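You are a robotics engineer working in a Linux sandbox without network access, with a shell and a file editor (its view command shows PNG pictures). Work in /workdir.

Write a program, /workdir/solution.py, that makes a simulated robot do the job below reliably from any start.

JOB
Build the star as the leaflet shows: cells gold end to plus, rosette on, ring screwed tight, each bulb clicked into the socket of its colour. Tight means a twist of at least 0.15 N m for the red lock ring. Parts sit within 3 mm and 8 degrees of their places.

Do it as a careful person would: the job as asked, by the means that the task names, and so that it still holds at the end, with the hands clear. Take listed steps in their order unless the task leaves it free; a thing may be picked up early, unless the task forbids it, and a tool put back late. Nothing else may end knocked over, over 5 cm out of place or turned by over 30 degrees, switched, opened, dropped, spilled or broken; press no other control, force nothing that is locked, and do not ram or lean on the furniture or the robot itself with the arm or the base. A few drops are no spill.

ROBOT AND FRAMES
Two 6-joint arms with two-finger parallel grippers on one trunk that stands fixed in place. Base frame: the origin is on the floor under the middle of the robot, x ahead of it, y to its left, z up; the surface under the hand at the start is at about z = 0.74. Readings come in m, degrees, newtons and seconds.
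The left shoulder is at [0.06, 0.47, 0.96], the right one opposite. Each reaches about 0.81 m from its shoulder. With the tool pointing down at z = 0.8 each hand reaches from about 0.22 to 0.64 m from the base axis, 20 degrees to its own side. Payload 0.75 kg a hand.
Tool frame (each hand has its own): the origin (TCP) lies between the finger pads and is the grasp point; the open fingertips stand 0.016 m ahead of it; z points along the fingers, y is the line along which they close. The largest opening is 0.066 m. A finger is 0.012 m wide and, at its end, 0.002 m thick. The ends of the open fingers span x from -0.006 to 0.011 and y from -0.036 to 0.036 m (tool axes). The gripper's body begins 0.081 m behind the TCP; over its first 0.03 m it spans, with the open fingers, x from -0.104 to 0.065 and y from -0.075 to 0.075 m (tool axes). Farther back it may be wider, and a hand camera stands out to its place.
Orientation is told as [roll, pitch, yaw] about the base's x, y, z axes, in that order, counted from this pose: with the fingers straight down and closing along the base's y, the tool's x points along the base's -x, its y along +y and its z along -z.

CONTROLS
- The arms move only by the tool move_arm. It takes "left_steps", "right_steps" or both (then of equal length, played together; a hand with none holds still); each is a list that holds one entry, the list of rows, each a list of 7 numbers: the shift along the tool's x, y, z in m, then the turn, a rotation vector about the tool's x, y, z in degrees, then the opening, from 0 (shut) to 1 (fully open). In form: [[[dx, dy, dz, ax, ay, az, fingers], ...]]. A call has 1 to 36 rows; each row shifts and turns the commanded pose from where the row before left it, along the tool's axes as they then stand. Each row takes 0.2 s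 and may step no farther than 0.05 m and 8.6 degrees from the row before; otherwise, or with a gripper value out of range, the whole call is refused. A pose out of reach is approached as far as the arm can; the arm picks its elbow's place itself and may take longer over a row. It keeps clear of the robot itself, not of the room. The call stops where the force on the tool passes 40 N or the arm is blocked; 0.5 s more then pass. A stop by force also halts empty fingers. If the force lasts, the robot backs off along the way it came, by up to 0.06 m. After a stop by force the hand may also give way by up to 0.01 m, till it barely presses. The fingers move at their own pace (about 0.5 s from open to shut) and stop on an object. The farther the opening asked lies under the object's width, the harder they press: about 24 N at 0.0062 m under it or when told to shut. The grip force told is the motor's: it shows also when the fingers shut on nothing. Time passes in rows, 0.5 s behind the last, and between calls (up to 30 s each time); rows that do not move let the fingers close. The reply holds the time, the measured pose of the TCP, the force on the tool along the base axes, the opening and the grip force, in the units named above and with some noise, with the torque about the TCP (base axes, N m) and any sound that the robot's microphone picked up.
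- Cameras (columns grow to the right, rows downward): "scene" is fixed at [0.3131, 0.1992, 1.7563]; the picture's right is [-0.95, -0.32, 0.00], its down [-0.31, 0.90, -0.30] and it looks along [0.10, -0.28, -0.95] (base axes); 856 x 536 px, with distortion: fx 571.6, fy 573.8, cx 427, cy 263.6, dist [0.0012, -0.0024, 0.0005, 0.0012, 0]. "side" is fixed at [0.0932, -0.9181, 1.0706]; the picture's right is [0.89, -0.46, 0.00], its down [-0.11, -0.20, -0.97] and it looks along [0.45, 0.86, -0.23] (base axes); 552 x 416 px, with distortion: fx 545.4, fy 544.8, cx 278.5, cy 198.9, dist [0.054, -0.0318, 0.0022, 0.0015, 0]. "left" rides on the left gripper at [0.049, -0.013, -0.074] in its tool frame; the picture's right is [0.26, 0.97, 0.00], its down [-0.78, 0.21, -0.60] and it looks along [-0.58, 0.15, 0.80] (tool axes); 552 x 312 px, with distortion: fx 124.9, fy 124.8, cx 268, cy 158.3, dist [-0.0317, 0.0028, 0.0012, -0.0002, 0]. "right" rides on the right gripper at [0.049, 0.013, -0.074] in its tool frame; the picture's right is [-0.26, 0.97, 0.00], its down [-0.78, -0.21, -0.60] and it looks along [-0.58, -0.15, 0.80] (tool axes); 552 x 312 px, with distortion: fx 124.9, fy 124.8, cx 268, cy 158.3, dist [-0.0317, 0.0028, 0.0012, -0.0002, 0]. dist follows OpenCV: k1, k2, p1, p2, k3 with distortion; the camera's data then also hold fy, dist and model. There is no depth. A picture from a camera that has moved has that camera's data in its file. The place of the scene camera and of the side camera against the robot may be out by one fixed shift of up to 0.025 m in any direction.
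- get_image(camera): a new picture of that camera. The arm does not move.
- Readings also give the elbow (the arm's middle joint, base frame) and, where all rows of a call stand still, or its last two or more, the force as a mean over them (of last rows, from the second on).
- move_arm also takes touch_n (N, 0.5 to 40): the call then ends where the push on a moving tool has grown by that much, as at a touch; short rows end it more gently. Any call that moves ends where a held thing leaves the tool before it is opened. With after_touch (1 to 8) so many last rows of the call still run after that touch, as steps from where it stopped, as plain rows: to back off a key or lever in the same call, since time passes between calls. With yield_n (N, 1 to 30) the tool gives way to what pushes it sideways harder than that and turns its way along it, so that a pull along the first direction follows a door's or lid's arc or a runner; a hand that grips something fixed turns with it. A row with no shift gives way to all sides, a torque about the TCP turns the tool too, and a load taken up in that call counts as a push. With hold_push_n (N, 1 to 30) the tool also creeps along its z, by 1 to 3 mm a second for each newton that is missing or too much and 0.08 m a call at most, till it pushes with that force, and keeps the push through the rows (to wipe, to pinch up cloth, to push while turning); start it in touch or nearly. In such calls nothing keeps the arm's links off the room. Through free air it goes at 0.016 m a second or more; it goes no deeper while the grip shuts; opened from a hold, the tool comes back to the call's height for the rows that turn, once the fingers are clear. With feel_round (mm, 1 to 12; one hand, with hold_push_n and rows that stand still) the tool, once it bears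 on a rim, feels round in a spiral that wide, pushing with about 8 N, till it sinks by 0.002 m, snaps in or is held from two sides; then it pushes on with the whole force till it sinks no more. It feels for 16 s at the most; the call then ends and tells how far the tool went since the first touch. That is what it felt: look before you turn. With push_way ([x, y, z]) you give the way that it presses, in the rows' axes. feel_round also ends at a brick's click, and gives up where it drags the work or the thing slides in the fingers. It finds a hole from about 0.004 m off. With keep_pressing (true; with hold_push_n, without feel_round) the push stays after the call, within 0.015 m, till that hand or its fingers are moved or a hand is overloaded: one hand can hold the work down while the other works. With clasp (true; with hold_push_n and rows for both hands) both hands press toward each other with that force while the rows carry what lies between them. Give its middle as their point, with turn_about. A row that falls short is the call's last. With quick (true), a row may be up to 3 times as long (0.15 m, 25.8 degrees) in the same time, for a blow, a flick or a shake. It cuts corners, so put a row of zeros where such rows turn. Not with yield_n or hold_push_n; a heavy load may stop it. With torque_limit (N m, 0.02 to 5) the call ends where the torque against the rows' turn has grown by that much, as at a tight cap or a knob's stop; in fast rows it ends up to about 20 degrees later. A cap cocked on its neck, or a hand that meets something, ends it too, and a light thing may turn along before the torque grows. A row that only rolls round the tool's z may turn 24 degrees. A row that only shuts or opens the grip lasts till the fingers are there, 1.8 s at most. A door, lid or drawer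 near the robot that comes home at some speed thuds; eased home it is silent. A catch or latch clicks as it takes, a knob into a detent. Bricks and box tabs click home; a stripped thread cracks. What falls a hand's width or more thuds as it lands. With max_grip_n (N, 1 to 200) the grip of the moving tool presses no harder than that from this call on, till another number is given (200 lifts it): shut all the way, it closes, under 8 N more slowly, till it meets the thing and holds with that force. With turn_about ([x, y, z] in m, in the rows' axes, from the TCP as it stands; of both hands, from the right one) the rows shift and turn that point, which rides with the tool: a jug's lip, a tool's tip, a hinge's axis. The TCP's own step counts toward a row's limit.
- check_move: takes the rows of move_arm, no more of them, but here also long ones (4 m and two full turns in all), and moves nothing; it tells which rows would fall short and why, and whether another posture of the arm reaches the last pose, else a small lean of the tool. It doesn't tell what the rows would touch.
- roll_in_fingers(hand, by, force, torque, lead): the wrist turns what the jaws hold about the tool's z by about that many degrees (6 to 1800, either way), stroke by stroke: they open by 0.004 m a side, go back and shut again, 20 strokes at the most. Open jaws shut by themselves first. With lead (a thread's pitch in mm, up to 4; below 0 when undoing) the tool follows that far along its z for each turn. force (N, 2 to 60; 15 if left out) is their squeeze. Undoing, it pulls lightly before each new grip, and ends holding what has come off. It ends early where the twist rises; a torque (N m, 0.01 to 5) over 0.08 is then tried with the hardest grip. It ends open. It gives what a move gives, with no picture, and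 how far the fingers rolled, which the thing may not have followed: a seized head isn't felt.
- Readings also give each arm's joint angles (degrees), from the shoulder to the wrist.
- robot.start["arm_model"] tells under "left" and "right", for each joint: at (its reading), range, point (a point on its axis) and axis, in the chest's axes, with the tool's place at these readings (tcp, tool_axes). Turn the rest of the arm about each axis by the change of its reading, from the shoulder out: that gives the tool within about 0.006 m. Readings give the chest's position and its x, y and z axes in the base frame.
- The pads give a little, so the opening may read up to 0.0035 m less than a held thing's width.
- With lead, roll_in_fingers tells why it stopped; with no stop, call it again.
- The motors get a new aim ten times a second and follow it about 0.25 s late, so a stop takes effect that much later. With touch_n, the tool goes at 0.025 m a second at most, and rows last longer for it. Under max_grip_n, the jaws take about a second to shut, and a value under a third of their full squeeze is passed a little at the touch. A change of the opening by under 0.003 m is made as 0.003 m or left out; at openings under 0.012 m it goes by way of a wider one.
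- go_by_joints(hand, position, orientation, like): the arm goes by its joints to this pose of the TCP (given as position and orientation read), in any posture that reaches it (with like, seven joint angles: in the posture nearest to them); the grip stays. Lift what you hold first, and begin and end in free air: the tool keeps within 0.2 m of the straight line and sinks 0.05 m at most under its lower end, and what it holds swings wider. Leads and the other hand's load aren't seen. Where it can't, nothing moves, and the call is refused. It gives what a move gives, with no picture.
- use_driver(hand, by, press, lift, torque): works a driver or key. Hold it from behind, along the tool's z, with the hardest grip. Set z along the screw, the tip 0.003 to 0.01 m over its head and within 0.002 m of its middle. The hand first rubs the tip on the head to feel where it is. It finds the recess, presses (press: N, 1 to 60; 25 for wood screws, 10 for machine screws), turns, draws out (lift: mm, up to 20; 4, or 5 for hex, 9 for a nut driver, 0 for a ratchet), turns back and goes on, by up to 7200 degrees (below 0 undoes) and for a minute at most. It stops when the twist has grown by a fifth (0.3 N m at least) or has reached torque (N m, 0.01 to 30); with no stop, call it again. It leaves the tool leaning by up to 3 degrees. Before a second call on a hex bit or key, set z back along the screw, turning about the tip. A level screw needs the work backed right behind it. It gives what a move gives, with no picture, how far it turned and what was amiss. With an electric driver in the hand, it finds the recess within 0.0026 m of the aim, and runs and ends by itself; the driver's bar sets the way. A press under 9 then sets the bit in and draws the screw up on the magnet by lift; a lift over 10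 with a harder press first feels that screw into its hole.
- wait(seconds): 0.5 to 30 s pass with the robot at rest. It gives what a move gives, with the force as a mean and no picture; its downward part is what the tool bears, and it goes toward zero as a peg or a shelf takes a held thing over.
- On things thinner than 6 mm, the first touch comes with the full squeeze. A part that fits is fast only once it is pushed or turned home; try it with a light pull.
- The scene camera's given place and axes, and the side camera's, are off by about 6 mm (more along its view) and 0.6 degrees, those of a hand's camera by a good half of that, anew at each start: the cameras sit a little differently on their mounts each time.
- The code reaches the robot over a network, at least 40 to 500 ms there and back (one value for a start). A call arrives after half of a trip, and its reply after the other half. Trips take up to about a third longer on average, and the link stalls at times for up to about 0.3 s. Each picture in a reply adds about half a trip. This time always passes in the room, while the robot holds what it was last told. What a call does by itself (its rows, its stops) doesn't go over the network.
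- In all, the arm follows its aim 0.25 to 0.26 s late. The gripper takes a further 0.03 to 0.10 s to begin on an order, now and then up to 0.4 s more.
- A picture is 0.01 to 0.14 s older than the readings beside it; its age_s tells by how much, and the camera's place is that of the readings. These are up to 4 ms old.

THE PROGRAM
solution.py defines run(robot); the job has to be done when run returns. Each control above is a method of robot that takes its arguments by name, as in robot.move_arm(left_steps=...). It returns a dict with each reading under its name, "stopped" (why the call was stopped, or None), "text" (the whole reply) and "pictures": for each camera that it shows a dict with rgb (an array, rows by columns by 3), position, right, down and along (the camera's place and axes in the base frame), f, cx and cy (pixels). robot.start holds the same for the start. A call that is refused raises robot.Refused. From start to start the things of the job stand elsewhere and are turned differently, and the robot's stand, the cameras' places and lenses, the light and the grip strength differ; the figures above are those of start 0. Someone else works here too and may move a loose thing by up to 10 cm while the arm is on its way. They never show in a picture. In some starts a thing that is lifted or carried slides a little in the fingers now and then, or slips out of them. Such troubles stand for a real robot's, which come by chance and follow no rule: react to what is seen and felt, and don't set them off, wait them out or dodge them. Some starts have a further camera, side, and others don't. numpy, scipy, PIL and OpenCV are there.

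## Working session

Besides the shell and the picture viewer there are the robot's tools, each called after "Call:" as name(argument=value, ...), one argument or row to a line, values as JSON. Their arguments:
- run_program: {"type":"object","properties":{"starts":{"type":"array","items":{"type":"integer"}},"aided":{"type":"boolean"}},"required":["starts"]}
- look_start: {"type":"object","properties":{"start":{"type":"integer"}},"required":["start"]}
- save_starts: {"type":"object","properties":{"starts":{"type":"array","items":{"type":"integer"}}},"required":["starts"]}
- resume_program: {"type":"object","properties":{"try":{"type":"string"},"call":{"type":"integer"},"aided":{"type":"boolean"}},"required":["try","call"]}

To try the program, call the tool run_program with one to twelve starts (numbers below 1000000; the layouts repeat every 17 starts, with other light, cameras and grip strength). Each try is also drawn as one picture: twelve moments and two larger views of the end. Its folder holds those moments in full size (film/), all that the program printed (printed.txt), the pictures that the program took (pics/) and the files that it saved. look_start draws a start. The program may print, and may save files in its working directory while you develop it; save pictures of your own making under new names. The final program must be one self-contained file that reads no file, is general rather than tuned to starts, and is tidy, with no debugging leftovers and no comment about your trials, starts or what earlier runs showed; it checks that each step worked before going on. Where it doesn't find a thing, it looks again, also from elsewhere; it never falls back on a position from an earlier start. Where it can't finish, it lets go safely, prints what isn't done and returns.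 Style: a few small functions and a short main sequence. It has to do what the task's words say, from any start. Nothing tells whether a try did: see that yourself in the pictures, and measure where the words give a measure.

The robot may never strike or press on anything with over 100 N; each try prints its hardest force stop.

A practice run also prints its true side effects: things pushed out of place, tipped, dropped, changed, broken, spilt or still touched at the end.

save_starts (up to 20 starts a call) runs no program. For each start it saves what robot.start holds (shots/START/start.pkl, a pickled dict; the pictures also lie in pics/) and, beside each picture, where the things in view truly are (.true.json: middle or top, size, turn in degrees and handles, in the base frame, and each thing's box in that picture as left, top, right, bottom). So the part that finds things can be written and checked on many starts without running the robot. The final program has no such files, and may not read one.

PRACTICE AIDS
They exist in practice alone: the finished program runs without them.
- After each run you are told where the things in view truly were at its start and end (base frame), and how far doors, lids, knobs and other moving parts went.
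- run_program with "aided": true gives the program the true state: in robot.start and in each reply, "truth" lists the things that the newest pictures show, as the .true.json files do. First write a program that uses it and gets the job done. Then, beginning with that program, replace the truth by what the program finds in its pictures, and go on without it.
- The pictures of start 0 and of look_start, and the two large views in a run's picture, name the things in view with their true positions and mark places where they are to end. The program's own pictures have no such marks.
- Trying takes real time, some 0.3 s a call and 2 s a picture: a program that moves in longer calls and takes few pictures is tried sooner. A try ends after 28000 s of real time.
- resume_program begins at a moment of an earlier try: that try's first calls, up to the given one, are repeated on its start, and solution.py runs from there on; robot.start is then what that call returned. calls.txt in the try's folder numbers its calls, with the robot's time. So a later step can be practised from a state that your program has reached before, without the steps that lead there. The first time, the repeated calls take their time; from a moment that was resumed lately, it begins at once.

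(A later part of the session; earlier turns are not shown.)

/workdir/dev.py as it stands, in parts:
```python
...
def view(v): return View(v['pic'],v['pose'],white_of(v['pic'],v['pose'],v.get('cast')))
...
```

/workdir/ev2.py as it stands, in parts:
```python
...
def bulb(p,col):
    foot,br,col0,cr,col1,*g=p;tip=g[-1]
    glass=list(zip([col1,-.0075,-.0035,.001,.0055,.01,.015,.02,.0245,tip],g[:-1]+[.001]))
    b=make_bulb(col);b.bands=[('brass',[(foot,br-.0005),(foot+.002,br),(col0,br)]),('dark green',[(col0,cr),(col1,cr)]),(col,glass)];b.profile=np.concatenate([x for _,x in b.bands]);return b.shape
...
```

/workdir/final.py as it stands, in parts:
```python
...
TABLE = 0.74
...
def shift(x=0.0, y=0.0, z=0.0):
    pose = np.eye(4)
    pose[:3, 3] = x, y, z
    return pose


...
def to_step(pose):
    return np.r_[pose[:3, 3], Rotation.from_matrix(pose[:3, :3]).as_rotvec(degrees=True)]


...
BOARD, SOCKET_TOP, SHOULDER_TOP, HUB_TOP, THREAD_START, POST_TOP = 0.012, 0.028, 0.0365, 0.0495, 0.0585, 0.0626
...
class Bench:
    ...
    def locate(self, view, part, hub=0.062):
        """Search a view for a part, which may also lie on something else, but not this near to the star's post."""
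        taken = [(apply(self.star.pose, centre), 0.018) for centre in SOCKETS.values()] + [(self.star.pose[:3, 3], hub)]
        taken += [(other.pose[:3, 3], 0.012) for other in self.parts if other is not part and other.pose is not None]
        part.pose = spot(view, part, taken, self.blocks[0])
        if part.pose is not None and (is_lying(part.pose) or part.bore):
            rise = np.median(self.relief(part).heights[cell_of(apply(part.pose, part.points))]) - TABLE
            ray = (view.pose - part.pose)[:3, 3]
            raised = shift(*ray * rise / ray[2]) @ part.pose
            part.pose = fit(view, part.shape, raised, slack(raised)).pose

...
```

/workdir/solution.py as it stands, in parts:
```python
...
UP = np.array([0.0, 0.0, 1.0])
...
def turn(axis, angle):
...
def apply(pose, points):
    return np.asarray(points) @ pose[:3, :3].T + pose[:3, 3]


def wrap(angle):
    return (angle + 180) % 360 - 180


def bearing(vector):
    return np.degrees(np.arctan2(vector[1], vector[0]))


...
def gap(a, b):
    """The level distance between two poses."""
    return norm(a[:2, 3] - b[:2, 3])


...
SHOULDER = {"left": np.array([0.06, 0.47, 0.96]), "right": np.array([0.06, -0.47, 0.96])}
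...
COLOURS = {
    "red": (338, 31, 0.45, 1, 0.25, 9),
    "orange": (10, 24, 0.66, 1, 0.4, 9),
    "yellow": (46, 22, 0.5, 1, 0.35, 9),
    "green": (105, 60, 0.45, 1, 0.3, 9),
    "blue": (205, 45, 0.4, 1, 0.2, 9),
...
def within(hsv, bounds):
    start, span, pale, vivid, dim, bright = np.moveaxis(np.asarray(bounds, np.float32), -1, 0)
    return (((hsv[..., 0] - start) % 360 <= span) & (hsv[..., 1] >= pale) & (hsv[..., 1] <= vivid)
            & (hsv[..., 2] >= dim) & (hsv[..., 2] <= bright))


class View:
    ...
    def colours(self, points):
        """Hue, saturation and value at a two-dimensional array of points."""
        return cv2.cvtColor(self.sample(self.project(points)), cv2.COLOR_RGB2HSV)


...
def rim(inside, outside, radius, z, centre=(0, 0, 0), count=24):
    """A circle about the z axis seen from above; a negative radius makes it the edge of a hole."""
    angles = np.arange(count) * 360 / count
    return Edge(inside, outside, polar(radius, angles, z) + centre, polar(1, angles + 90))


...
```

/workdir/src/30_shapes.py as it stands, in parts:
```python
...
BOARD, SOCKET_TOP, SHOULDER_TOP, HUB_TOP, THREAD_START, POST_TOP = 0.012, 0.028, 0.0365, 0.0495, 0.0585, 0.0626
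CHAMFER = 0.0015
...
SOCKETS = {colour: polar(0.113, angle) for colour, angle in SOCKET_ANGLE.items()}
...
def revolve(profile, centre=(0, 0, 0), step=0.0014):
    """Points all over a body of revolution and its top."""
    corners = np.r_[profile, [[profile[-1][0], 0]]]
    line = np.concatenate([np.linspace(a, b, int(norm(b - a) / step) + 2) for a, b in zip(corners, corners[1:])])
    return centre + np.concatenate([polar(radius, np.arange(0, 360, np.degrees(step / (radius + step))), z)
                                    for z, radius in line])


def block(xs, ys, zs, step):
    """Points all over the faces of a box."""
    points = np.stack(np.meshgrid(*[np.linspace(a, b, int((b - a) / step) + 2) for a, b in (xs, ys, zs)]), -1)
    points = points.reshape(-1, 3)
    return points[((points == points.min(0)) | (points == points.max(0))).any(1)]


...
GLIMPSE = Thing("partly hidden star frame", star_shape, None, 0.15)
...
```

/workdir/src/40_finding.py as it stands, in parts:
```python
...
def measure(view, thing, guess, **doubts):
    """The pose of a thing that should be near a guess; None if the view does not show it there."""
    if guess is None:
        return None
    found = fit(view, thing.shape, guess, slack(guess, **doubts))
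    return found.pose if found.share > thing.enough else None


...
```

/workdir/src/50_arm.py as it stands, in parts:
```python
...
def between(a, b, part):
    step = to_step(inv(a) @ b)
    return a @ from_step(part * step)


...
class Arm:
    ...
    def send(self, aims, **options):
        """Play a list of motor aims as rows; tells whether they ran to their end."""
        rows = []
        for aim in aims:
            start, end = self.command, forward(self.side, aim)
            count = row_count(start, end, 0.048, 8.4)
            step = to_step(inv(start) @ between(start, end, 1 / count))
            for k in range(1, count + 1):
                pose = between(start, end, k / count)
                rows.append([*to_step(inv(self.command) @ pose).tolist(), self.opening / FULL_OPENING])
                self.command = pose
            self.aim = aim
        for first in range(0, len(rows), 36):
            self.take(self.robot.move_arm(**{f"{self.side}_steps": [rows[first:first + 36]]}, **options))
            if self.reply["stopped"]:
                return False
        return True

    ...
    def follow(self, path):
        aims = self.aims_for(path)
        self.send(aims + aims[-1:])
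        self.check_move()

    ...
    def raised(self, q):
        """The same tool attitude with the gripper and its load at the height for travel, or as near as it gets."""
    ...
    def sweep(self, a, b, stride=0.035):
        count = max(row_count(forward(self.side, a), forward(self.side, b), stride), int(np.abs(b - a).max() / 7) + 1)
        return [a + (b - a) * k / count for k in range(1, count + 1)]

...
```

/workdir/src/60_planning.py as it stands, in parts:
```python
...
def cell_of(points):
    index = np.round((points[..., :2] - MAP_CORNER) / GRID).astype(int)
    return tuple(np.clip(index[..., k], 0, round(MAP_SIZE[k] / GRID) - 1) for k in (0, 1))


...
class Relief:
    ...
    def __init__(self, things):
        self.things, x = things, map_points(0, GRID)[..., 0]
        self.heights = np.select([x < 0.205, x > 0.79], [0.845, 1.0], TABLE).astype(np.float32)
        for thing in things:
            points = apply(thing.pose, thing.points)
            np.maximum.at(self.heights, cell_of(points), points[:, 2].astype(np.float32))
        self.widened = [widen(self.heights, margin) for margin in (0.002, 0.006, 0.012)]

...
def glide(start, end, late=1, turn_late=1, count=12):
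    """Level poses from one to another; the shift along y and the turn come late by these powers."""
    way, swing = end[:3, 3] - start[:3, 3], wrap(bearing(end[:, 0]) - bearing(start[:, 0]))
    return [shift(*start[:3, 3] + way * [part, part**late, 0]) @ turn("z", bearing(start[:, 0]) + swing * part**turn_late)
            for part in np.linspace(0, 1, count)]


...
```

```bash
cd /workdir && cat src/20_*.py src/30_*.py src/40_*.py
```

```text
# ------------------------------------------------------------------ vision

# Hue from, hue span, saturation from and to, and value from and to, with the star's board as white.
COLOURS = {
    "red": (338, 31, 0.45, 1, 0.25, 9),
    "orange": (10, 24, 0.66, 1, 0.4, 9),
    "yellow": (46, 22, 0.5, 1, 0.35, 9),
    "green": (105, 60, 0.45, 1, 0.3, 9),
    "blue": (205, 45, 0.4, 1, 0.2, 9),
    "white": (0, 360, 0, 0.17, 0.66, 9),
    "gold": (32, 15, 0.48, 1, 0.3, 9),
    "brass": (34, 24, 0.33, 1, 0.2, 9),
    "dark green": (70, 120, 0.15, 1, 0, 0.5),
    "black": (0, 360, 0, 0.36, 0, 0.36),
    "hole": (0, 360, 0, 1, 0, 9),
    "finger": (0, 360, 0, 1, 0, 0.36),
    "pine": (29, 12, 0.25, 0.52, 0.5, 9),
    "ground": (0, 70, 0.05, 0.7, 0.22, 0.85),
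    "any": (0, 360, 0, 1, 0, 9),
}
Edge = namedtuple("Edge", "inside outside points tangents")
Fit = namedtuple("Fit", "pose weights count share")


def within(hsv, bounds):
    start, span, pale, vivid, dim, bright = np.moveaxis(np.asarray(bounds, np.float32), -1, 0)
    return (((hsv[..., 0] - start) % 360 <= span) & (hsv[..., 1] >= pale) & (hsv[..., 1] <= vivid)
            & (hsv[..., 2] >= dim) & (hsv[..., 2] <= bright))


class View:
    """A picture, its colours balanced, with the camera's pose in the base frame."""

    def __init__(self, picture, pose, white):
        self.picture, self.pose = picture, pose
        self.rgb = (picture["rgb"] / white).astype(np.float32)

    def project(self, points):
        """The pixels of points; far off the picture for those that it does not show."""
        lens, local = self.picture, apply(inv(self.pose), points)
        depth = np.maximum(local[..., 2], 1e-3)
        x, y = local[..., 0] / depth, local[..., 1] / depth
        k1, k2, p1, p2, k3 = lens["dist"]
        r = np.minimum(x * x + y * y, 1.6 * (lens["cx"]**2 + lens["cy"]**2) / lens["f"]**2)
        gain = 1 + r * (k1 + r * (k2 + r * k3))
        u = x * gain + 2 * p1 * x * y + p2 * (r + 2 * x * x)
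        v = y * gain + 2 * p2 * x * y + p1 * (r + 2 * y * y)
        pixels = np.stack([lens["f"] * u + lens["cx"], lens["fy"] * v + lens["cy"]], -1)
        return np.where(local[..., 2:] > 0.01, pixels, -1e4)

    def sample(self, pixels):
        pixels = np.clip(pixels, -1e4, 1e4).astype(np.float32)
        return cv2.remap(self.rgb, pixels[..., 0], pixels[..., 1], cv2.INTER_LINEAR)

    def colours(self, points):
        """Hue, saturation and value at a two-dimensional array of points."""
        return cv2.cvtColor(self.sample(self.project(points)), cv2.COLOR_RGB2HSV)


def camera_pose(picture):
    pose = shift(*picture["position"])
    pose[:3, :3] = Rotation.from_matrix(np.c_[picture["right"], picture["down"], picture["along"]]).as_matrix()
    return pose


def find_edges(view, shape, pose, reach, by_colour=True):
    """Search across a shape's outline for the changes of colour that it should show, or for any change.

    Gives the outline's points that are in view, their normals in the picture, the pixels found and which were found.
    """
    edges = shape(apply(inv(pose), view.pose[:3, 3]))
    points, tangents = (np.concatenate([edge[k] for edge in edges]) for k in (2, 3))
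    inside, outside = (np.array([[COLOURS[edge[k]]] for edge in edges for _ in edge.points]) for k in (0, 1))
    pixels = view.project(apply(pose, points))
    along = view.project(apply(pose, points + 1e-5 * tangents / norm(tangents, axis=1)[:, None])) - pixels
    normals = along[:, ::-1] * [-1, 1] / (norm(along, axis=1)[:, None] + 1e-12)
    steps = np.arange(-reach - 2, reach + 2.1, 0.5)
    rgb = view.sample(pixels[:, None] + steps[:, None] * normals[:, None])
    hsv = cv2.cvtColor(rgb, cv2.COLOR_RGB2HSV)
    slope = np.pad(norm(rgb[:, 2:] - rgb[:, :-2], axis=2), ((0, 0), (1, 1)))
    own, other, middle = within(hsv, inside), within(hsv, outside), slope[:, 4:-4]
    hole = np.array([[edge.outside == "hole"] for edge in edges for _ in edge.points])
    beyond = np.where(hole, hsv[:, 8:, 2] < 0.8 * hsv[:, :-8, 2], other[:, 8:] & ~own[:, 8:])
    fitting = (own[:, :-8] | own[:, 1:-7]) & beyond & (middle > 0.045) if by_colour else middle > 0.02
    peak = (middle >= slope[:, 3:-5]) & (middle >= slope[:, 5:-3])
    score = fitting * peak * np.sqrt(middle) * np.exp(-(steps[4:-4] / reach)**2)
    near = score.argmax(1)[:, None] + np.arange(2, 7)
    weight = np.take_along_axis(slope, near, 1)
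    weight = weight - 0.5 * weight.min(1, keepdims=True) + 1e-9
    offset = (weight * steps[near]).sum(1) / weight.sum(1)
    shown = np.all((pixels > 2) & (pixels < np.array(view.rgb.shape[1::-1]) - 3), 1)
    return points[shown], normals[shown], (pixels + offset[:, None] * normals)[shown], score.max(1)[shown] > 0


def fit(view, shape, guess, spread, reaches=(8, 5, 3, 2), by_colour=True):
    """Move a shape onto its edges in a view; spread tells how far the guess may be off along its axes."""
    pose, probes = guess, np.diag([1e-5] * 3 + [1e-2] * 3)
    for reach in reaches:
        points, normals, pixels, hit = find_edges(view, shape, pose, reach, by_colour)

        def misses(trial):
            return ((view.project(apply(trial, points[hit])) - pixels[hit]) * normals[hit]).sum(1)

        for _ in range(4):
            miss = misses(pose)
            slopes = np.array([(misses(pose @ from_step(probe)) - miss) / probe.sum() for probe in probes]).T
            trust = 1 / (1 + (4 * miss / reach)**2) / (0.4 * reach)**2
            weights = slopes.T @ (slopes * trust[:, None])
            hold = 1 / np.square(spread)
            pull = slopes.T @ (trust * miss) + hold * to_step(inv(guess) @ pose)
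            pose = pose @ from_step(-np.linalg.solve(weights + np.diag(hold), pull))
    count = int((np.abs(misses(pose)) < 0.9).sum())
    return Fit(pose, weights, count, count / max(20, len(points)))


def rim(inside, outside, radius, z, centre=(0, 0, 0), count=24):
    """A circle about the z axis seen from above; a negative radius makes it the edge of a hole."""
    angles = np.arange(count) * 360 / count
    return Edge(inside, outside, polar(radius, angles, z) + centre, polar(1, angles + 90))


def flanks(inside, outside, profile, eye):
    """The two sides that an eye sees of a body of revolution, given as pairs of height and radius."""
    heights, radii = np.transpose(profile)
    ends = np.linspace(heights[0], heights[-1], int(np.ptp(heights) / 0.003) + 2)
    z = np.tile((ends[1:] + ends[:-1]) / 2, 2)
    radius, slope = np.interp(z, heights, radii), np.tile(np.diff(np.interp(ends, heights, radii)) / np.diff(ends), 2)
    cosine = (radius + slope * (eye[2] - z)) / (norm(eye[:2]) + 1e-9)
    angles = bearing(eye) + np.degrees(np.arccos(np.clip(cosine, -1, 1))) * np.repeat([1, -1], len(z) // 2)
    points, shown = polar(radius, angles, z), np.abs(cosine) < 1
    return Edge(inside, outside, points[shown], np.cross(polar(1, angles, -slope), points - eye)[shown])


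def arc(inside, outside, z, radius, eye, way, end=False):
    """The part of a circle round a body that an eye sees; the inside colour lies that way along z."""
    far = end and (eye[2] - z) * way < 0
    angles = bearing(eye) + 180 * far + np.linspace(-1, 1, int(radius / 0.0015) + 2) * (45 if radius < 0.015 else 80)
    return Edge(inside, outside, polar(radius, angles, z), polar(-way if far else way, angles + 90))


def unhidden(edge, profile, eye):
    """The part of an edge that a body of revolution does not hide from an eye."""
    way = eye - edge.points
    ray = edge.points + np.arange(0.001, 0.05, 0.002)[:, None, None] * way / norm(way, axis=1)[:, None]
    clear = (norm(ray[..., :2], axis=2) > np.interp(ray[..., 2], *np.transpose(profile), 0, 0) - 0.0004).all(0)
    return edge._replace(points=edge.points[clear], tangents=edge.tangents[clear])


MAP_CORNER, MAP_SIZE = np.array([0.17, -0.72]), np.array([0.66, 1.44])
TABLE_TINT = np.array([0.59, 0.45, 0.355])


def map_points(z, step):
    """A level grid over the table; rows go along x and columns along y."""
    x, y = (MAP_CORNER[k] + step * np.arange(round(MAP_SIZE[k] / step)) for k in (0, 1))
    return np.stack(np.broadcast_arrays(x[:, None], y, z), -1)


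def white_of(picture, pose, cast):
    """The colour of white in a picture: its level from the table, its cast from the star's board if in view."""
    raw = View(picture, pose, 1.0)
    rgb = raw.sample(raw.project(map_points(TABLE, 0.005)[14:-14, 34:-34])).reshape(1, -1, 3)
    hsv = cv2.cvtColor(rgb, cv2.COLOR_RGB2HSV)
    wood = within(hsv, (0, 45, 0.2, 0.7, 45, 255))
    if wood.sum() < 50:
        return 220 * (np.ones(3) if cast is None else cast)
    white = np.median(rgb[wood], 0) / TABLE_TINT
    if cast is not None:
        white = white[0] * cast
    board = within(cv2.cvtColor((rgb / white).astype(np.float32), cv2.COLOR_RGB2HSV), COLOURS["white"])
    board &= rgb.max(2) < 252
    if cast is None and board.sum() > 300:
        white = white[0] * np.median(rgb[board] / rgb[board][:, :1], 0)
    return white


# ------------------------------------------------------------------ shapes

# Heights on the star; the ring is put on where the thread starts and is screwed down to the rosette's hub.
BOARD, SOCKET_TOP, SHOULDER_TOP, HUB_TOP, THREAD_START, POST_TOP = 0.012, 0.028, 0.0365, 0.0495, 0.0585, 0.0626
CHAMFER = 0.0015
SOCKET_ANGLE = {"orange": 18, "red": 90, "yellow": 162, "green": 234, "blue": 306}
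SOCKETS = {colour: polar(0.113, angle) for colour, angle in SOCKET_ANGLE.items()}
STAR_CORNERS = polar(np.tile([0.1665, 0.0787], 5), 18 + 36 * np.arange(10), BOARD)
BULB_FOOT, BULB_COLLAR = -0.0328, -0.0223
GLASS = [(-0.011, 0.0084), (-0.0075, 0.0097), (-0.0035, 0.0114), (0.001, 0.0115), (0.0055, 0.0111),
         (0.01, 0.0096), (0.015, 0.008), (0.02, 0.0062), (0.0245, 0.0037), (0.027, 0.001)]


def star_shape(eye):
    """The frame has its origin on the table under the post, and its plus marks toward x."""
    edges = []
    for k, (a, b) in enumerate(zip(STAR_CORNERS, np.roll(STAR_CORNERS, -1, 0))):
        parts = np.linspace(0.05, 0.8, 12) if k % 2 else np.linspace(0.2, 0.95, 12)
        edges.append(Edge("white", "ground", a + parts[:, None] * (b - a), np.tile(b - a, (12, 1))))
    for colour, centre in SOCKETS.items():
        edges += [rim(colour, "white", 0.01645, BOARD + 0.0011, centre),
                  rim(colour, "hole", -0.006, SOCKET_TOP - CHAMFER, centre, 12)]
    return edges + [flanks("dark green", "white", [(0.016, 0.0168), (0.032, 0.0168)], eye),
                    rim("dark green", "white", 0.0168, BOARD),
                    rim("white", "hole", -0.006, POST_TOP - CHAMFER, count=12)]


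def socket_shape(colour):
    """One socket, in the star's frame; the white one is in the post, with the lock ring round it."""
    if colour == "white":
        return lambda eye: [rim("red", "any", 0.0202, POST_TOP, count=40), rim("red", "any", -0.0127, POST_TOP),
                            rim("white", "hole", -0.006, POST_TOP - CHAMFER, count=16)]

    def edges(eye):
        flange = unhidden(rim(colour, "any", 0.01645, 0.0141, count=30), [(BOARD, 0.0104), (SOCKET_TOP, 0.0104)],
                          eye - SOCKETS[colour])
        return [edge._replace(points=edge.points + SOCKETS[colour]) for edge in (
            flange, rim(colour, "any", 0.0104, SOCKET_TOP), rim(colour, "hole", -0.006, SOCKET_TOP - CHAMFER, count=16))]
    return edges


FINGERTIP = 0.018
# Edges of a finger that its camera sees, in mm, with y counted from the tip's inner face.
FINGER_EDGES = np.array([[[-2.9, 0.4, 12.8], [-22.8, 5.6, -45.0]], [[3.0, 0.0, 17.0], [-2.6, 0.1, 14.6]],
                         [[16.4, 17.5, -22.9], [8.6, 3.3, 13.9]], [[13.5, 5.5, -46.3], [17.5, 6.0, -50.6]],
                         [[20.3, 7.3, -53.3], [16.9, 7.6, -55.2]], [[-18.1, 7.2, -59.6], [-18.1, 7.2, -66.4]]])


def finger_shape(opening):
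    edges = []
    for side, (ends, count) in product((1, -1), zip(FINGER_EDGES, (14, 3, 12, 4, 3, 4))):
        a, b = (ends / 1000 + [0, opening / 2, 0]) * [1, side, 1]
        edges.append(Edge("finger", "any", np.linspace(a, b, count), np.tile(side * (b - a), (count, 1))))
    return lambda eye: edges


def revolve(profile, centre=(0, 0, 0), step=0.0014):
    """Points all over a body of revolution and its top."""
    corners = np.r_[profile, [[profile[-1][0], 0]]]
    line = np.concatenate([np.linspace(a, b, int(norm(b - a) / step) + 2) for a, b in zip(corners, corners[1:])])
    return centre + np.concatenate([polar(radius, np.arange(0, 360, np.degrees(step / (radius + step))), z)
                                    for z, radius in line])


def block(xs, ys, zs, step):
    """Points all over the faces of a box."""
    points = np.stack(np.meshgrid(*[np.linspace(a, b, int((b - a) / step) + 2) for a, b in (xs, ys, zs)]), -1)
    points = points.reshape(-1, 3)
    return points[((points == points.min(0)) | (points == points.max(0))).any(1)]


def star_points():
    flat = block((-0.17, 0.17), (-0.17, 0.17), (BOARD, BOARD), 0.0014)
    board = flat[[covers(STAR_CORNERS, point) for point in flat]]
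    clips = [block(sorted([0.016 * end, 0.03 * end]), (y - 0.01, y + 0.01), (0.029, 0.029), 0.0014)
             for end, y in product((1, -1), (0.04, -0.04))]
    return np.concatenate([board, *clips, revolve([(SHOULDER_TOP, 0.0168)]), revolve([(POST_TOP, 0.013)])]
                          + [revolve([(0.014, 0.0165), (0.014, 0.011), (SOCKET_TOP, 0.011)], centre)
                             for centre in SOCKETS.values()])


def finger_points():
    """The outside of the finger at +y, with y counted from its tip's inner face."""
    points = []
    for back in np.r_[0:0.03:0.003, 0.03:0.1:0.007]:
        wide = min(back, 0.07)
        points.append(block((-0.002 - 0.33 * wide, 0.008 + 0.25 * wide), (0.09 * wide, 0.0025 + 0.39 * back),
                            (FINGERTIP - back,) * 2, 0.005 + back / 5))
    return np.unique(np.concatenate(points), axis=0)


STAR_POINTS, FINGER_POINTS = star_points(), finger_points()
# The rail, the hand camera, the block opposite it and the wrist.
HAND_POINTS = np.concatenate([block((-0.035, 0.035), (-0.075, 0.075), (-0.12, -0.081), 0.016),
                              block((0.035, 0.064), (-0.028, 0.028), (-0.1, -0.071), 0.014),
                              block((-0.104, -0.035), (-0.03, 0.03), (-0.14, -0.092), 0.016),
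                              block((-0.045, 0.045), (-0.04, 0.04), (-0.23, -0.12), 0.022)])


class Thing:
    """Something on the table: its edges as a function of the eye, points on its surface and its pose.

    The fingers grip it across a width and stay above a floor; enough is the share of its edges that proves it.
    """

    def __init__(self, name, shape, points, enough, width=0.0, floor=0.0):
        self.name, self.shape, self.points, self.enough = name, shape, points, enough
        self.width, self.floor, self.pose, self.tried = width, floor, None, []

    def at(self, pose):
        """The same thing, imagined elsewhere."""
        other = copy(self)
        other.pose = pose
        return other


GLIMPSE = Thing("partly hidden star frame", star_shape, None, 0.15)


class Block(Thing):
    """A block of pine that is only in the way."""

    def __init__(self, name, length, breadth, height):
        self.corners = np.array([[1, 1, 2], [-1, 1, 2], [-1, -1, 2], [1, -1, 2]]) * [length, breadth, height] / 2
        edges = [Edge("pine", "any", np.linspace(a, b, 14)[1:-1], np.tile(b - a, (12, 1)))
                 for a, b in zip(self.corners, np.roll(self.corners, -1, 0))]
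        super().__init__(name, lambda eye: edges, block(*self.corners[[2, 0]].T, 0.0014), 0.4)


class Part(Thing):
    """A body of revolution about z: bands of one colour each, as pairs of height and radius.

    Its rests are the poses, above the table's origin, in which it may be found, and it is laid down in
    the first. In the star's frame it belongs at its seat; if it misses that, it stops higher by its entry.
    """

    def __init__(self, name, bands, rests, seat, entry, push, width, floor, bore=0.0):
        self.bands, self.rests, self.seat, self.entry, self.push, self.bore = bands, rests, seat, entry, push, bore
        self.profile, self.socket = np.concatenate([profile for _, profile in bands]), None
        self.clicked = self.seated = False
        super().__init__(name, self.edges, revolve(self.profile), 0.45, width, floor)

    def edges(self, eye):
        (first, _), (last, _) = self.bands[0], self.bands[-1]
        edges = [flanks(colour, "any", profile, eye) for colour, profile in self.bands]
        edges += [arc(above, below, *profile[0], eye, 1)
                  for (below, _), (above, profile) in zip(self.bands, self.bands[1:])]
        edges += [arc(first, "any", *self.profile[0], eye, 1, True), arc(last, "any", *self.profile[-1], eye, -1, True)]
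        if self.bore:
            edges.append(rim(last, "any", -self.bore, self.profile[-1, 0]))
        elif angle_between(eye, UP) < 25:
            edges = [edges[len(self.bands) - 1], rim(last, "any", *self.profile[self.profile[:, 1].argmax(), ::-1])]
        else:
            edges = [unhidden(edge, self.profile, eye) for edge in edges]
        if self.profile[0, 1] > 0.03:
            edges = [rim(first, "any", *self.profile[0, ::-1], count=60), edges[-1]]
        return edges


def lying(height, dip=0):
    return shift(z=TABLE + height) @ turn("y", 90 + dip)


def make_cell(which, y):
    bands = [("black", [(-0.025, 0.007), (0.0085, 0.007)]), ("gold", [(0.0085, 0.007), (0.0245, 0.007)])]
    seat = shift(0, y, 0.024) @ turn("y", 90)
    return Part(f"{which} cell", bands, [lying(0.007)], seat, 0.012, 17, 0.014, -0.0055)


def make_rosette():
    bands = [("gold", [(0.004, 0.061), (0.005, 0.0223), (0.013, 0.0223)])]
    return Part("rosette", bands, [shift(z=TABLE)], shift(z=SHOULDER_TOP), 0.025, 6, 0.0446, 0.005, 0.0127)


def make_ring():
    bands = [("red", [(0, 0.0202), (0.013, 0.0202)])]
    return Part("ring", bands, [shift(z=TABLE)], shift(z=THREAD_START), 0.0058, 6, 0.0404, 0.003, 0.0128)


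def make_bulb(colour):
    bands = [("brass", [(BULB_FOOT, 0.0053), (-0.0308, 0.0058), (BULB_COLLAR, 0.0058)]),
             ("dark green", [(BULB_COLLAR, 0.0092), (GLASS[0][0], 0.0092)]), (colour, GLASS)]
    mouth = POST_TOP * UP if colour == "white" else SOCKETS[colour] + SOCKET_TOP * UP
    bulb = Part(f"{colour} bulb", bands, [lying(0.0115, -6), lying(0.0115, 5), shift(z=TABLE + 0.04)],
                shift(*mouth - BULB_COLLAR * UP), 0.012, 15, 0.023, -0.012)
    bulb.socket = Thing("socket", socket_shape(colour), None, 0.5)
    return bulb

# ----------------------------------------------------------------- finding

def is_lying(pose):
    return abs(pose[2, 2]) < 0.7


def slack(pose, level=0.008, height=0.0005, dip=0.2):
    """How far a thing at rest may be from a guess, along and about its own axes."""
    return (height, level, level, 10, dip, 0.01) if is_lying(pose) else (level, level, height, dip, dip, 4)


def measure(view, thing, guess, **doubts):
    """The pose of a thing that should be near a guess; None if the view does not show it there."""
    if guess is None:
        return None
    found = fit(view, thing.shape, guess, slack(guess, **doubts))
    return found.pose if found.share > thing.enough else None


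def measure_closely(view, part, guess, spread):
    """The pose of a part in a close view, set on its sharpest edges whatever the light; None if it is not there."""
    rough = fit(view, part.shape, guess, spread, (12, 8, 5, 3, 2))
    starts = [rough.pose] + [guess @ shift(z=along) for along in (0, 0.005, -0.005)]
    fine = max((fit(view, part.shape, start, spread, (10, 6, 4, 3, 2, 2), by_colour=False) for start in starts),
               key=lambda found: found.count)
    note('    close', part.name, round(rough.share, 2), round(fine.share, 2), mm(to_step(inv(guess) @ fine.pose)))  # dev
    return fine.pose if fine.share > 0.8 else rough.pose if rough.share > part.enough else None


def shows(view, part, pose):
    """Whether a view has the colour of a part's top band where a pose puts it."""
    colour, profile = part.bands[-1]
    return pose is not None and within(view.colours(apply(pose, revolve(profile)[None, ::5])), COLOURS[colour]).mean() > 0.3


def match_outline(view, colour, corners, yaws):
    """The level pose in which an outline best covers a patch of one colour."""
    step, half = 0.004, 46
    patch = within(view.colours(map_points(TABLE + corners[0, 2], step)), COLOURS[colour]).astype(np.float32)
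    matches = []
    for yaw in yaws:
        pixels = np.round(apply(turn("z", yaw), corners)[:, 1::-1] / step + half).astype(np.int32)
        body = cv2.fillPoly(np.zeros((2 * half + 1,) * 2, np.float32), [pixels], 1)
        mask = 2.5 * body - 1.5 * cv2.dilate(body, np.ones((13, 13)))
        match = cv2.filter2D(patch, -1, mask, borderType=cv2.BORDER_CONSTANT) / body.sum()
        matches.append((match.max(), yaw, *MAP_CORNER + step * np.array(np.unravel_index(match.argmax(), match.shape))))
    _, yaw, x, y = max(matches)
    return shift(x, y, TABLE) @ turn("z", yaw)


def guess_star(view):
    """Match the star's white outline, then turn it by the colours of the sockets."""
    outline = match_outline(view, "white", STAR_CORNERS, range(0, 72, 6))
    disc = polar(np.array([[0.008], [0.013]]), np.arange(0, 360, 30), BOARD)
    return max((outline @ turn("z", 72 * k) for k in range(5)),
               key=lambda pose: sum(within(view.colours(apply(pose, disc + centre)), COLOURS[colour]).sum()
                                    for colour, centre in SOCKETS.items()))


def stencils(part, pose, step):
    """For each colour of a part seen from above: where it should be, less where it should not, and its weight."""
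    half = int((np.abs(part.profile).max() + 0.008) / step)
    x, y = np.mgrid[-half:half + 1, -half:half + 1] * step
    if is_lying(pose):
        along, across = x * pose[0, 2] + y * pose[1, 2], np.abs(x * pose[1, 2] - y * pose[0, 2])
        areas = [(colour, across < np.interp(along, *np.transpose(profile), 0, 0)) for colour, profile in part.bands]
    else:
        areas = [(part.bands[-1][0], (np.hypot(x, y) >= part.bore) & (np.hypot(x, y) < part.profile[:, 1].max()))]
    body = np.any([area for _, area in areas], 0).astype(np.uint8)
    around = cv2.dilate(body, np.ones((7, 7))) > cv2.dilate(body, np.ones((3, 3)))
    for colour, area in areas:
        beside = around & (cv2.dilate(area.astype(np.uint8), np.ones((7, 7))) > 0)
        yield colour, (area / area.sum() - beside / beside.sum()).astype(np.float32), area.sum() / body.sum()


def spot(view, part, taken, holder, step=0.002):
    """Search the table for a part, leaving out some points and radii; a bulb can only stand in its holder."""
    guesses = []
    for rest in part.rests[-2:]:
        points = map_points(rest[2, 3] + part.profile[-1, 0] * bool(part.bore), step)
        hsv, free = view.colours(points), points[..., 0] < 0.8
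        if part.socket and not is_lying(rest):
            free &= holder.pose is not None and np.all(np.abs(apply(inv(holder.pose), points)) < holder.corners[0] + UP, 2)
        for point, radius in taken:
            free &= norm(points[..., :2] - point[:2], axis=2) > radius
        masks = {colour: within(hsv, COLOURS[colour]).astype(np.float32) for colour, _ in part.bands}
        matches = []
        for yaw in range(0, 360, 15 if is_lying(rest) else 360):
            pose = turn("z", yaw) @ rest
            match = free * np.prod([np.maximum(cv2.filter2D(masks[colour], -1, stencil), 0.03)**weight
                                    for colour, stencil, weight in stencils(part, pose, step)], 0)
            matches.append((match.max(), shift(*points.reshape(-1, 3)[match.argmax(), :2]) @ pose))
        guesses.append(max(matches, key=lambda entry: entry[0]))
    fits = [fit(view, part.shape, guess, slack(guess)) for score, guess in guesses if score > 0.4]
    best = max(fits, key=lambda found: found.share, default=None)
    return best.pose if best and best.share > 0.4 else None


def find(view, thing, **doubts):
    """The pose of the star or a block where it was last seen, else wherever the view shows it; None if it does not."""
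    pose = measure(view, thing, thing.pose, **doubts)
    if pose is not None:
        return pose
    if isinstance(thing, Block):
        return measure(view, thing, match_outline(view, "pine", thing.corners, range(0, 180, 6)))
    return measure(view, thing, guess_star(view), **doubts)
```

```bash
cd /workdir && cp -r src src_old7 && python3 - <<'EOF'
import re
def sub(path, a, b):
    s = open(path).read()
    assert s.count(a) == 1, (path, a, s.count(a))
    open(path, 'w').write(s.replace(a, b))
sub('src/60_planning.py', "np.select([x < 0.205, x > 0.79], [0.845, 1.0], TABLE)", "np.select([x < 0.188, x > 0.79], [0.845, 1.0], TABLE)")
sub('src/70_bench.py', "raised = shift(*ray * rise / ray[2]) @ part.pose", "raised = shift(*ray * rise / ray[2]) @ part.pose if rise < POST_TOP else part.pose")
sub('src/50_arm.py', "            step = to_step(inv(start) @ between(start, end, 1 / count))\n", "")
EOF
python3 build.py final.py; awk 'length > 120 {print FILENAME": "FNR": "length": "$0}' final.py; cat build.py
```

```text
unused local point in jacobian
unused local here in jacobian
unused local k in genexpr
unused local k in genexpr
unused local eye in lambda
unused local eye in lambda
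unused local step in revolve
unused local step in block
unused local eye in lambda
unused local along in stencils
unused local across in stencils
unused local hsv in spot
unused local masks in spot
unused local force in bear
unused local poses in misses
unused local cost in free_rests
unused local able in plan_detour
unused local late in glide
unused local turn_late in glide
unused local way in glide
unused local swing in glide
unused local area in in_the_way
unused local without in relief
unused globals set()
unread attrs set()
unused methods set()
1578 lines; longest 126 ; over 120: 11
final.py: 340: 121:             flange, rim(colour, "any", 0.0104, SOCKET_TOP), rim(colour, "hole", -0.006, SOCKET_TOP - CHAMFER, count=16))]
final.py: 522: 124:     return pose is not None and within(view.colours(apply(pose, revolve(profile)[None, ::5])), COLOURS[colour]).mean() > 0.3
final.py: 572: 123:             free &= holder.pose is not None and np.all(np.abs(apply(inv(holder.pose), points)) < holder.corners[0] + UP, 2)
final.py: 821: 123:         self.follow(self.sweep(self.q, up) + [self.raised(q) for q in self.sweep(up, over)] + self.sweep(over, end, 0.025))
final.py: 985: 123:                 total += sum(2 for old in thing.tried if old.arm is arm and norm(np.subtract(old.attitude, attitude)) < 15)
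final.py: 1083: 122:     return [shift(*start[:3, 3] + way * [part, part**late, 0]) @ turn("z", bearing(start[:, 0]) + swing * part**turn_late)
final.py: 1097: 126:     return [thing for thing in things if thing.pose is not None and area[cell_of(apply(thing.pose, thing.points[::7]))].any()]
final.py: 1107: 124:             cost = (x * x + y * y) / 0.015**2 + (skew / 8)**2 + (swing / 45)**2 + 0.1 * (late != 1) + 0.1 * (turn_late != 1)
final.py: 1324: 121:     """Hover over the held part's seat until the part and the star are as expected; gives the tool's pose at the seat."""
final.py: 1331: 125:         found = (measure(view, mark, planned, level=0.006, height=0.003, dip=0.5) for mark in (part.socket, GLIMPSE) if mark)
final.py: 1447: 121:     bench.bulbs[1:] = sorted(bench.bulbs[1:], key=lambda bulb: -norm((star.pose @ bulb.seat)[:3, 3] - SHOULDER["right"]))
"""build.py: final solution.py (dev lines stripped) into the given file, with a check of names"""
import glob,sys,ast,builtins,symtable,re
src=''.join(l for f in sorted(glob.glob('src/[0-9]*.py')) for l in open(f) if not l.rstrip().endswith('# dev'))
out=sys.argv[1] if len(sys.argv)>1 else 'final.py'
open(out,'w').write(src);top=symtable.symtable(src,out,'exec')
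defined={s.get_name() for s in top.get_symbols() if s.is_assigned() or s.is_imported() or s.is_namespace()}
used=set()
def walk(t):
    for s in t.get_symbols():
        if s.is_referenced() and (s.is_global() or t is top):
            used.add(s.get_name())
            if s.get_name() not in defined and not hasattr(builtins,s.get_name()): print('UNDEFINED',s.get_name(),'in',t.get_name())
        if t is not top and t.get_type()=='function' and s.is_local() and not s.is_referenced() and s.get_name() not in('_','self','.0') and not any(s.get_name() in [x.get_name() for x in c.get_symbols() if x.is_free()] for c in t.get_children()): print('unused local',s.get_name(),'in',t.get_name())
    for c in t.get_children(): walk(c)
walk(top);print('unused globals',defined-used-{'run'})
tree=ast.parse(src);attrs=[n for n in ast.walk(tree) if isinstance(n,ast.Attribute)]
loads={n.attr for n in attrs if isinstance(n.ctx,ast.Load)}
print('unread attrs',{n.attr for n in attrs if isinstance(n.ctx,ast.Store)}-loads)
print('unused methods',{f.name for c in ast.walk(tree) if isinstance(c,ast.ClassDef) for f in c.body if isinstance(f,ast.FunctionDef)}-loads-{'__init__'})
print(len(src.splitlines()),'lines; longest',max(map(len,src.splitlines())),'; over 120:',sum(len(l)>120 for l in src.splitlines()))
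```

```bash
cd /workdir && python3 - <<'EOF'
def sub(path, a, b):
    s = open(path).read()
    assert s.count(a) == 1, (path, a, s.count(a))
    open(path, 'w').write(s.replace(a, b))
sub('src/30_shapes.py', '''        return [edge._replace(points=edge.points + SOCKETS[colour]) for edge in (
            flange, rim(colour, "any", 0.0104, SOCKET_TOP), rim(colour, "hole", -0.006, SOCKET_TOP - CHAMFER, count=16))]
''', '''        top = rim(colour, "any", 0.0104, SOCKET_TOP)
        mouth = rim(colour, "hole", -0.006, SOCKET_TOP - CHAMFER, count=16)
        return [edge._replace(points=edge.points + SOCKETS[colour]) for edge in (flange, top, mouth)]
''')
sub('src/40_finding.py', '''    return pose is not None and within(view.colours(apply(pose, revolve(profile)[None, ::5])), COLOURS[colour]).mean() > 0.3
''', '''    points = revolve(profile)[None, ::5]
    return pose is not None and within(view.colours(apply(pose, points)), COLOURS[colour]).mean() > 0.3
''')
sub('src/40_finding.py', '''            free &= holder.pose is not None and np.all(np.abs(apply(inv(holder.pose), points)) < holder.corners[0] + UP, 2)
''', '''            free &= holder.pose is not None and holder.is_under(points)
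''')
sub('src/30_shapes.py', '''block(*self.corners[[2, 0]].T, 0.0014), 0.4)
''', '''block(*self.corners[[2, 0]].T, 0.0014), 0.4)

    def is_under(self, points):
        return np.all(np.abs(apply(inv(self.pose), points))[..., :2] < self.corners[0, :2], -1)
''')
sub('src/50_arm.py', '''        self.follow(self.sweep(self.q, up) + [self.raised(q) for q in self.sweep(up, over)] + self.sweep(over, end, 0.025))
''', '''        across = [self.raised(q) for q in self.sweep(up, over)]
        self.follow(self.sweep(self.q, up) + across + self.sweep(over, end, 0.025))
''')
sub('src/60_planning.py', '''                total += sum(2 for old in thing.tried if old.arm is arm and norm(np.subtract(old.attitude, attitude)) < 15)
''', '''                total += 2 * sum(norm(np.subtract(old.attitude, attitude)) < 15
                                 for old in thing.tried if old.arm is arm)
''')
sub('src/60_planning.py', '''    way, swing = end[:3, 3] - start[:3, 3], wrap(bearing(end[:, 0]) - bearing(start[:, 0]))
    return [shift(*start[:3, 3] + way * [part, part**late, 0]) @ turn("z", bearing(start[:, 0]) + swing * part**turn_late)
''', '''    way, yaw = end[:3, 3] - start[:3, 3], bearing(start[:, 0])
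    swing = wrap(bearing(end[:, 0]) - yaw)
    return [shift(*start[:3, 3] + way * [part, part**late, 0]) @ turn("z", yaw + swing * part**turn_late)
''')
sub('src/60_planning.py', '''    return [thing for thing in things if thing.pose is not None and area[cell_of(apply(thing.pose, thing.points[::7]))].any()]
''', '''    return [thing for thing in things
            if thing.pose is not None and area[cell_of(apply(thing.pose, thing.points[::7]))].any()]
''')
sub('src/60_planning.py', '''            cost = (x * x + y * y) / 0.015**2 + (skew / 8)**2 + (swing / 45)**2 + 0.1 * (late != 1) + 0.1 * (turn_late != 1)
''', '''            cost = (x * x + y * y) / 0.015**2 + (skew / 8)**2 + (swing / 45)**2
            cost += 0.1 * (late != 1) + 0.1 * (turn_late != 1)
''')
sub('src/80_handling.py', '''"""Hover over the held part's seat until the part and the star are as expected; gives the tool's pose at the seat."""''',
 '''"""Hover over the held part's seat until the part and the star are as expected; gives the tool's goal."""''')
sub('src/80_handling.py', '''        found = (measure(view, mark, planned, level=0.006, height=0.003, dip=0.5) for mark in (part.socket, GLIMPSE) if mark)
''', '''        found = (measure(view, mark, planned, level=0.006, height=0.003, dip=0.5)
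                 for mark in (part.socket, GLIMPSE) if mark)
''')
sub('src/90_job.py', '''    bench.bulbs[1:] = sorted(bench.bulbs[1:], key=lambda bulb: -norm((star.pose @ bulb.seat)[:3, 3] - SHOULDER["right"]))
''', '''    bench.bulbs[1:] = sorted(bench.bulbs[1:], key=lambda bulb: -gap(star.pose @ bulb.seat, shift(*SHOULDER["right"])))
''')
EOF
python3 build.py solution.py | grep -v "unused local"; grep -n "dev\b\|note(\|run 0\|start [0-9]" solution.py; python3 -c "import solution"; cat simplan.py | head -40
```

```text
unused globals set()
unread attrs set()
unused methods set()
1589 lines; longest 120 ; over 120: 0
import sys,time
from dev import *
import dev
G=dev.__dict__
def fake(i):
    class R: start=st(0);Refused=KeyError
    b=Bench(R);T=tr(i);b.star.pose=star_true(T);b.stars=[1]
    for k in b.blocks:
        t=[t for t in T if t['name']==k.name]
        if t: k.pose=shift(*t[0]['centre'][:2],TABLE)@turn('z',t[0]['yaw'])
    cells=[t for t in T if t['name']=='penlight cell']
    for p in b.parts:
        t=cells.pop() if 'cell' in p.name else ([t for t in T if p.name in t['name']] or [None])[0]
        if t is None: t=dict(centre=[.6,.45,.746],yaw=0,tilt=95)
        c=t['centre']
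        if p.bore: p.pose=shift(*c[:2],TABLE)
        elif 'cell' in p.name: p.pose=shift(*c)@turn('z',t['yaw'])@turn('y',90)
        elif t['tilt']==0: p.pose=shift(*c)
        else: p.pose=shift(*c[:2])@turn('z',t['yaw']+77)@p.rests[1]
    return b
OUT=[]
def note(*a): pass
G['note']=note;G['residuals']=lambda b:None
Bench.survey=Bench.calibrate=lambda self:None
def pick(b,p,g): g.arm.load=p;g.arm.g=g
def lay_down(b,a,rest): OUT.append(f'{a.load.name[:3]}>{a.side[0]}({rest[0,3]:.2f},{rest[1,3]:.2f})');a.load.pose=rest
def push_home(b,a):
    p=a.load;g=a.g;held=inv(grip_pose(p,g.attitude,g.width)[0])@p.pose
    c=placing(a,held,g.width,b.star.pose@p.seat,b.relief(p))[0];OUT.append(f'[{p.name[:3]} {a.side[0]}{g.attitude[1]} {g.cost:.0f}+{c:.0f}]'.replace(' ','_'))
def check_seat(b,p,v): p.seated=True;b.set_star(b.star.pose)
def grip(b,t,g): OUT.append(f'STAR {g.arm.side[0]}{g.attitude[:2]}');g.arm.read_q=g.arm.solve(grip_pose(t,g.attitude,g.width)[0])
def nudge(b,p):
    cost,arm,tool,way=plan_nudge(b.arms,p,b.relief(p));OUT.append(f'NUDGE {p.name[:3]} {cost:.0f}')
    if arm is None: raise Trouble('out of reach')
    p.pose=shift(*way/norm(way)*.04)@p.pose
def tighten(b): b.tight=True
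Arm.look=lambda s:None;Arm.follow=lambda s,p:None
G.update(pick=pick,lay_down=lay_down,push_home=push_home,check_seat=check_seat,grip=grip,release=lambda a:None,nudge=nudge,tighten=tighten,let_go=lambda b:None)
def play(b):
    tries=Counter()
```

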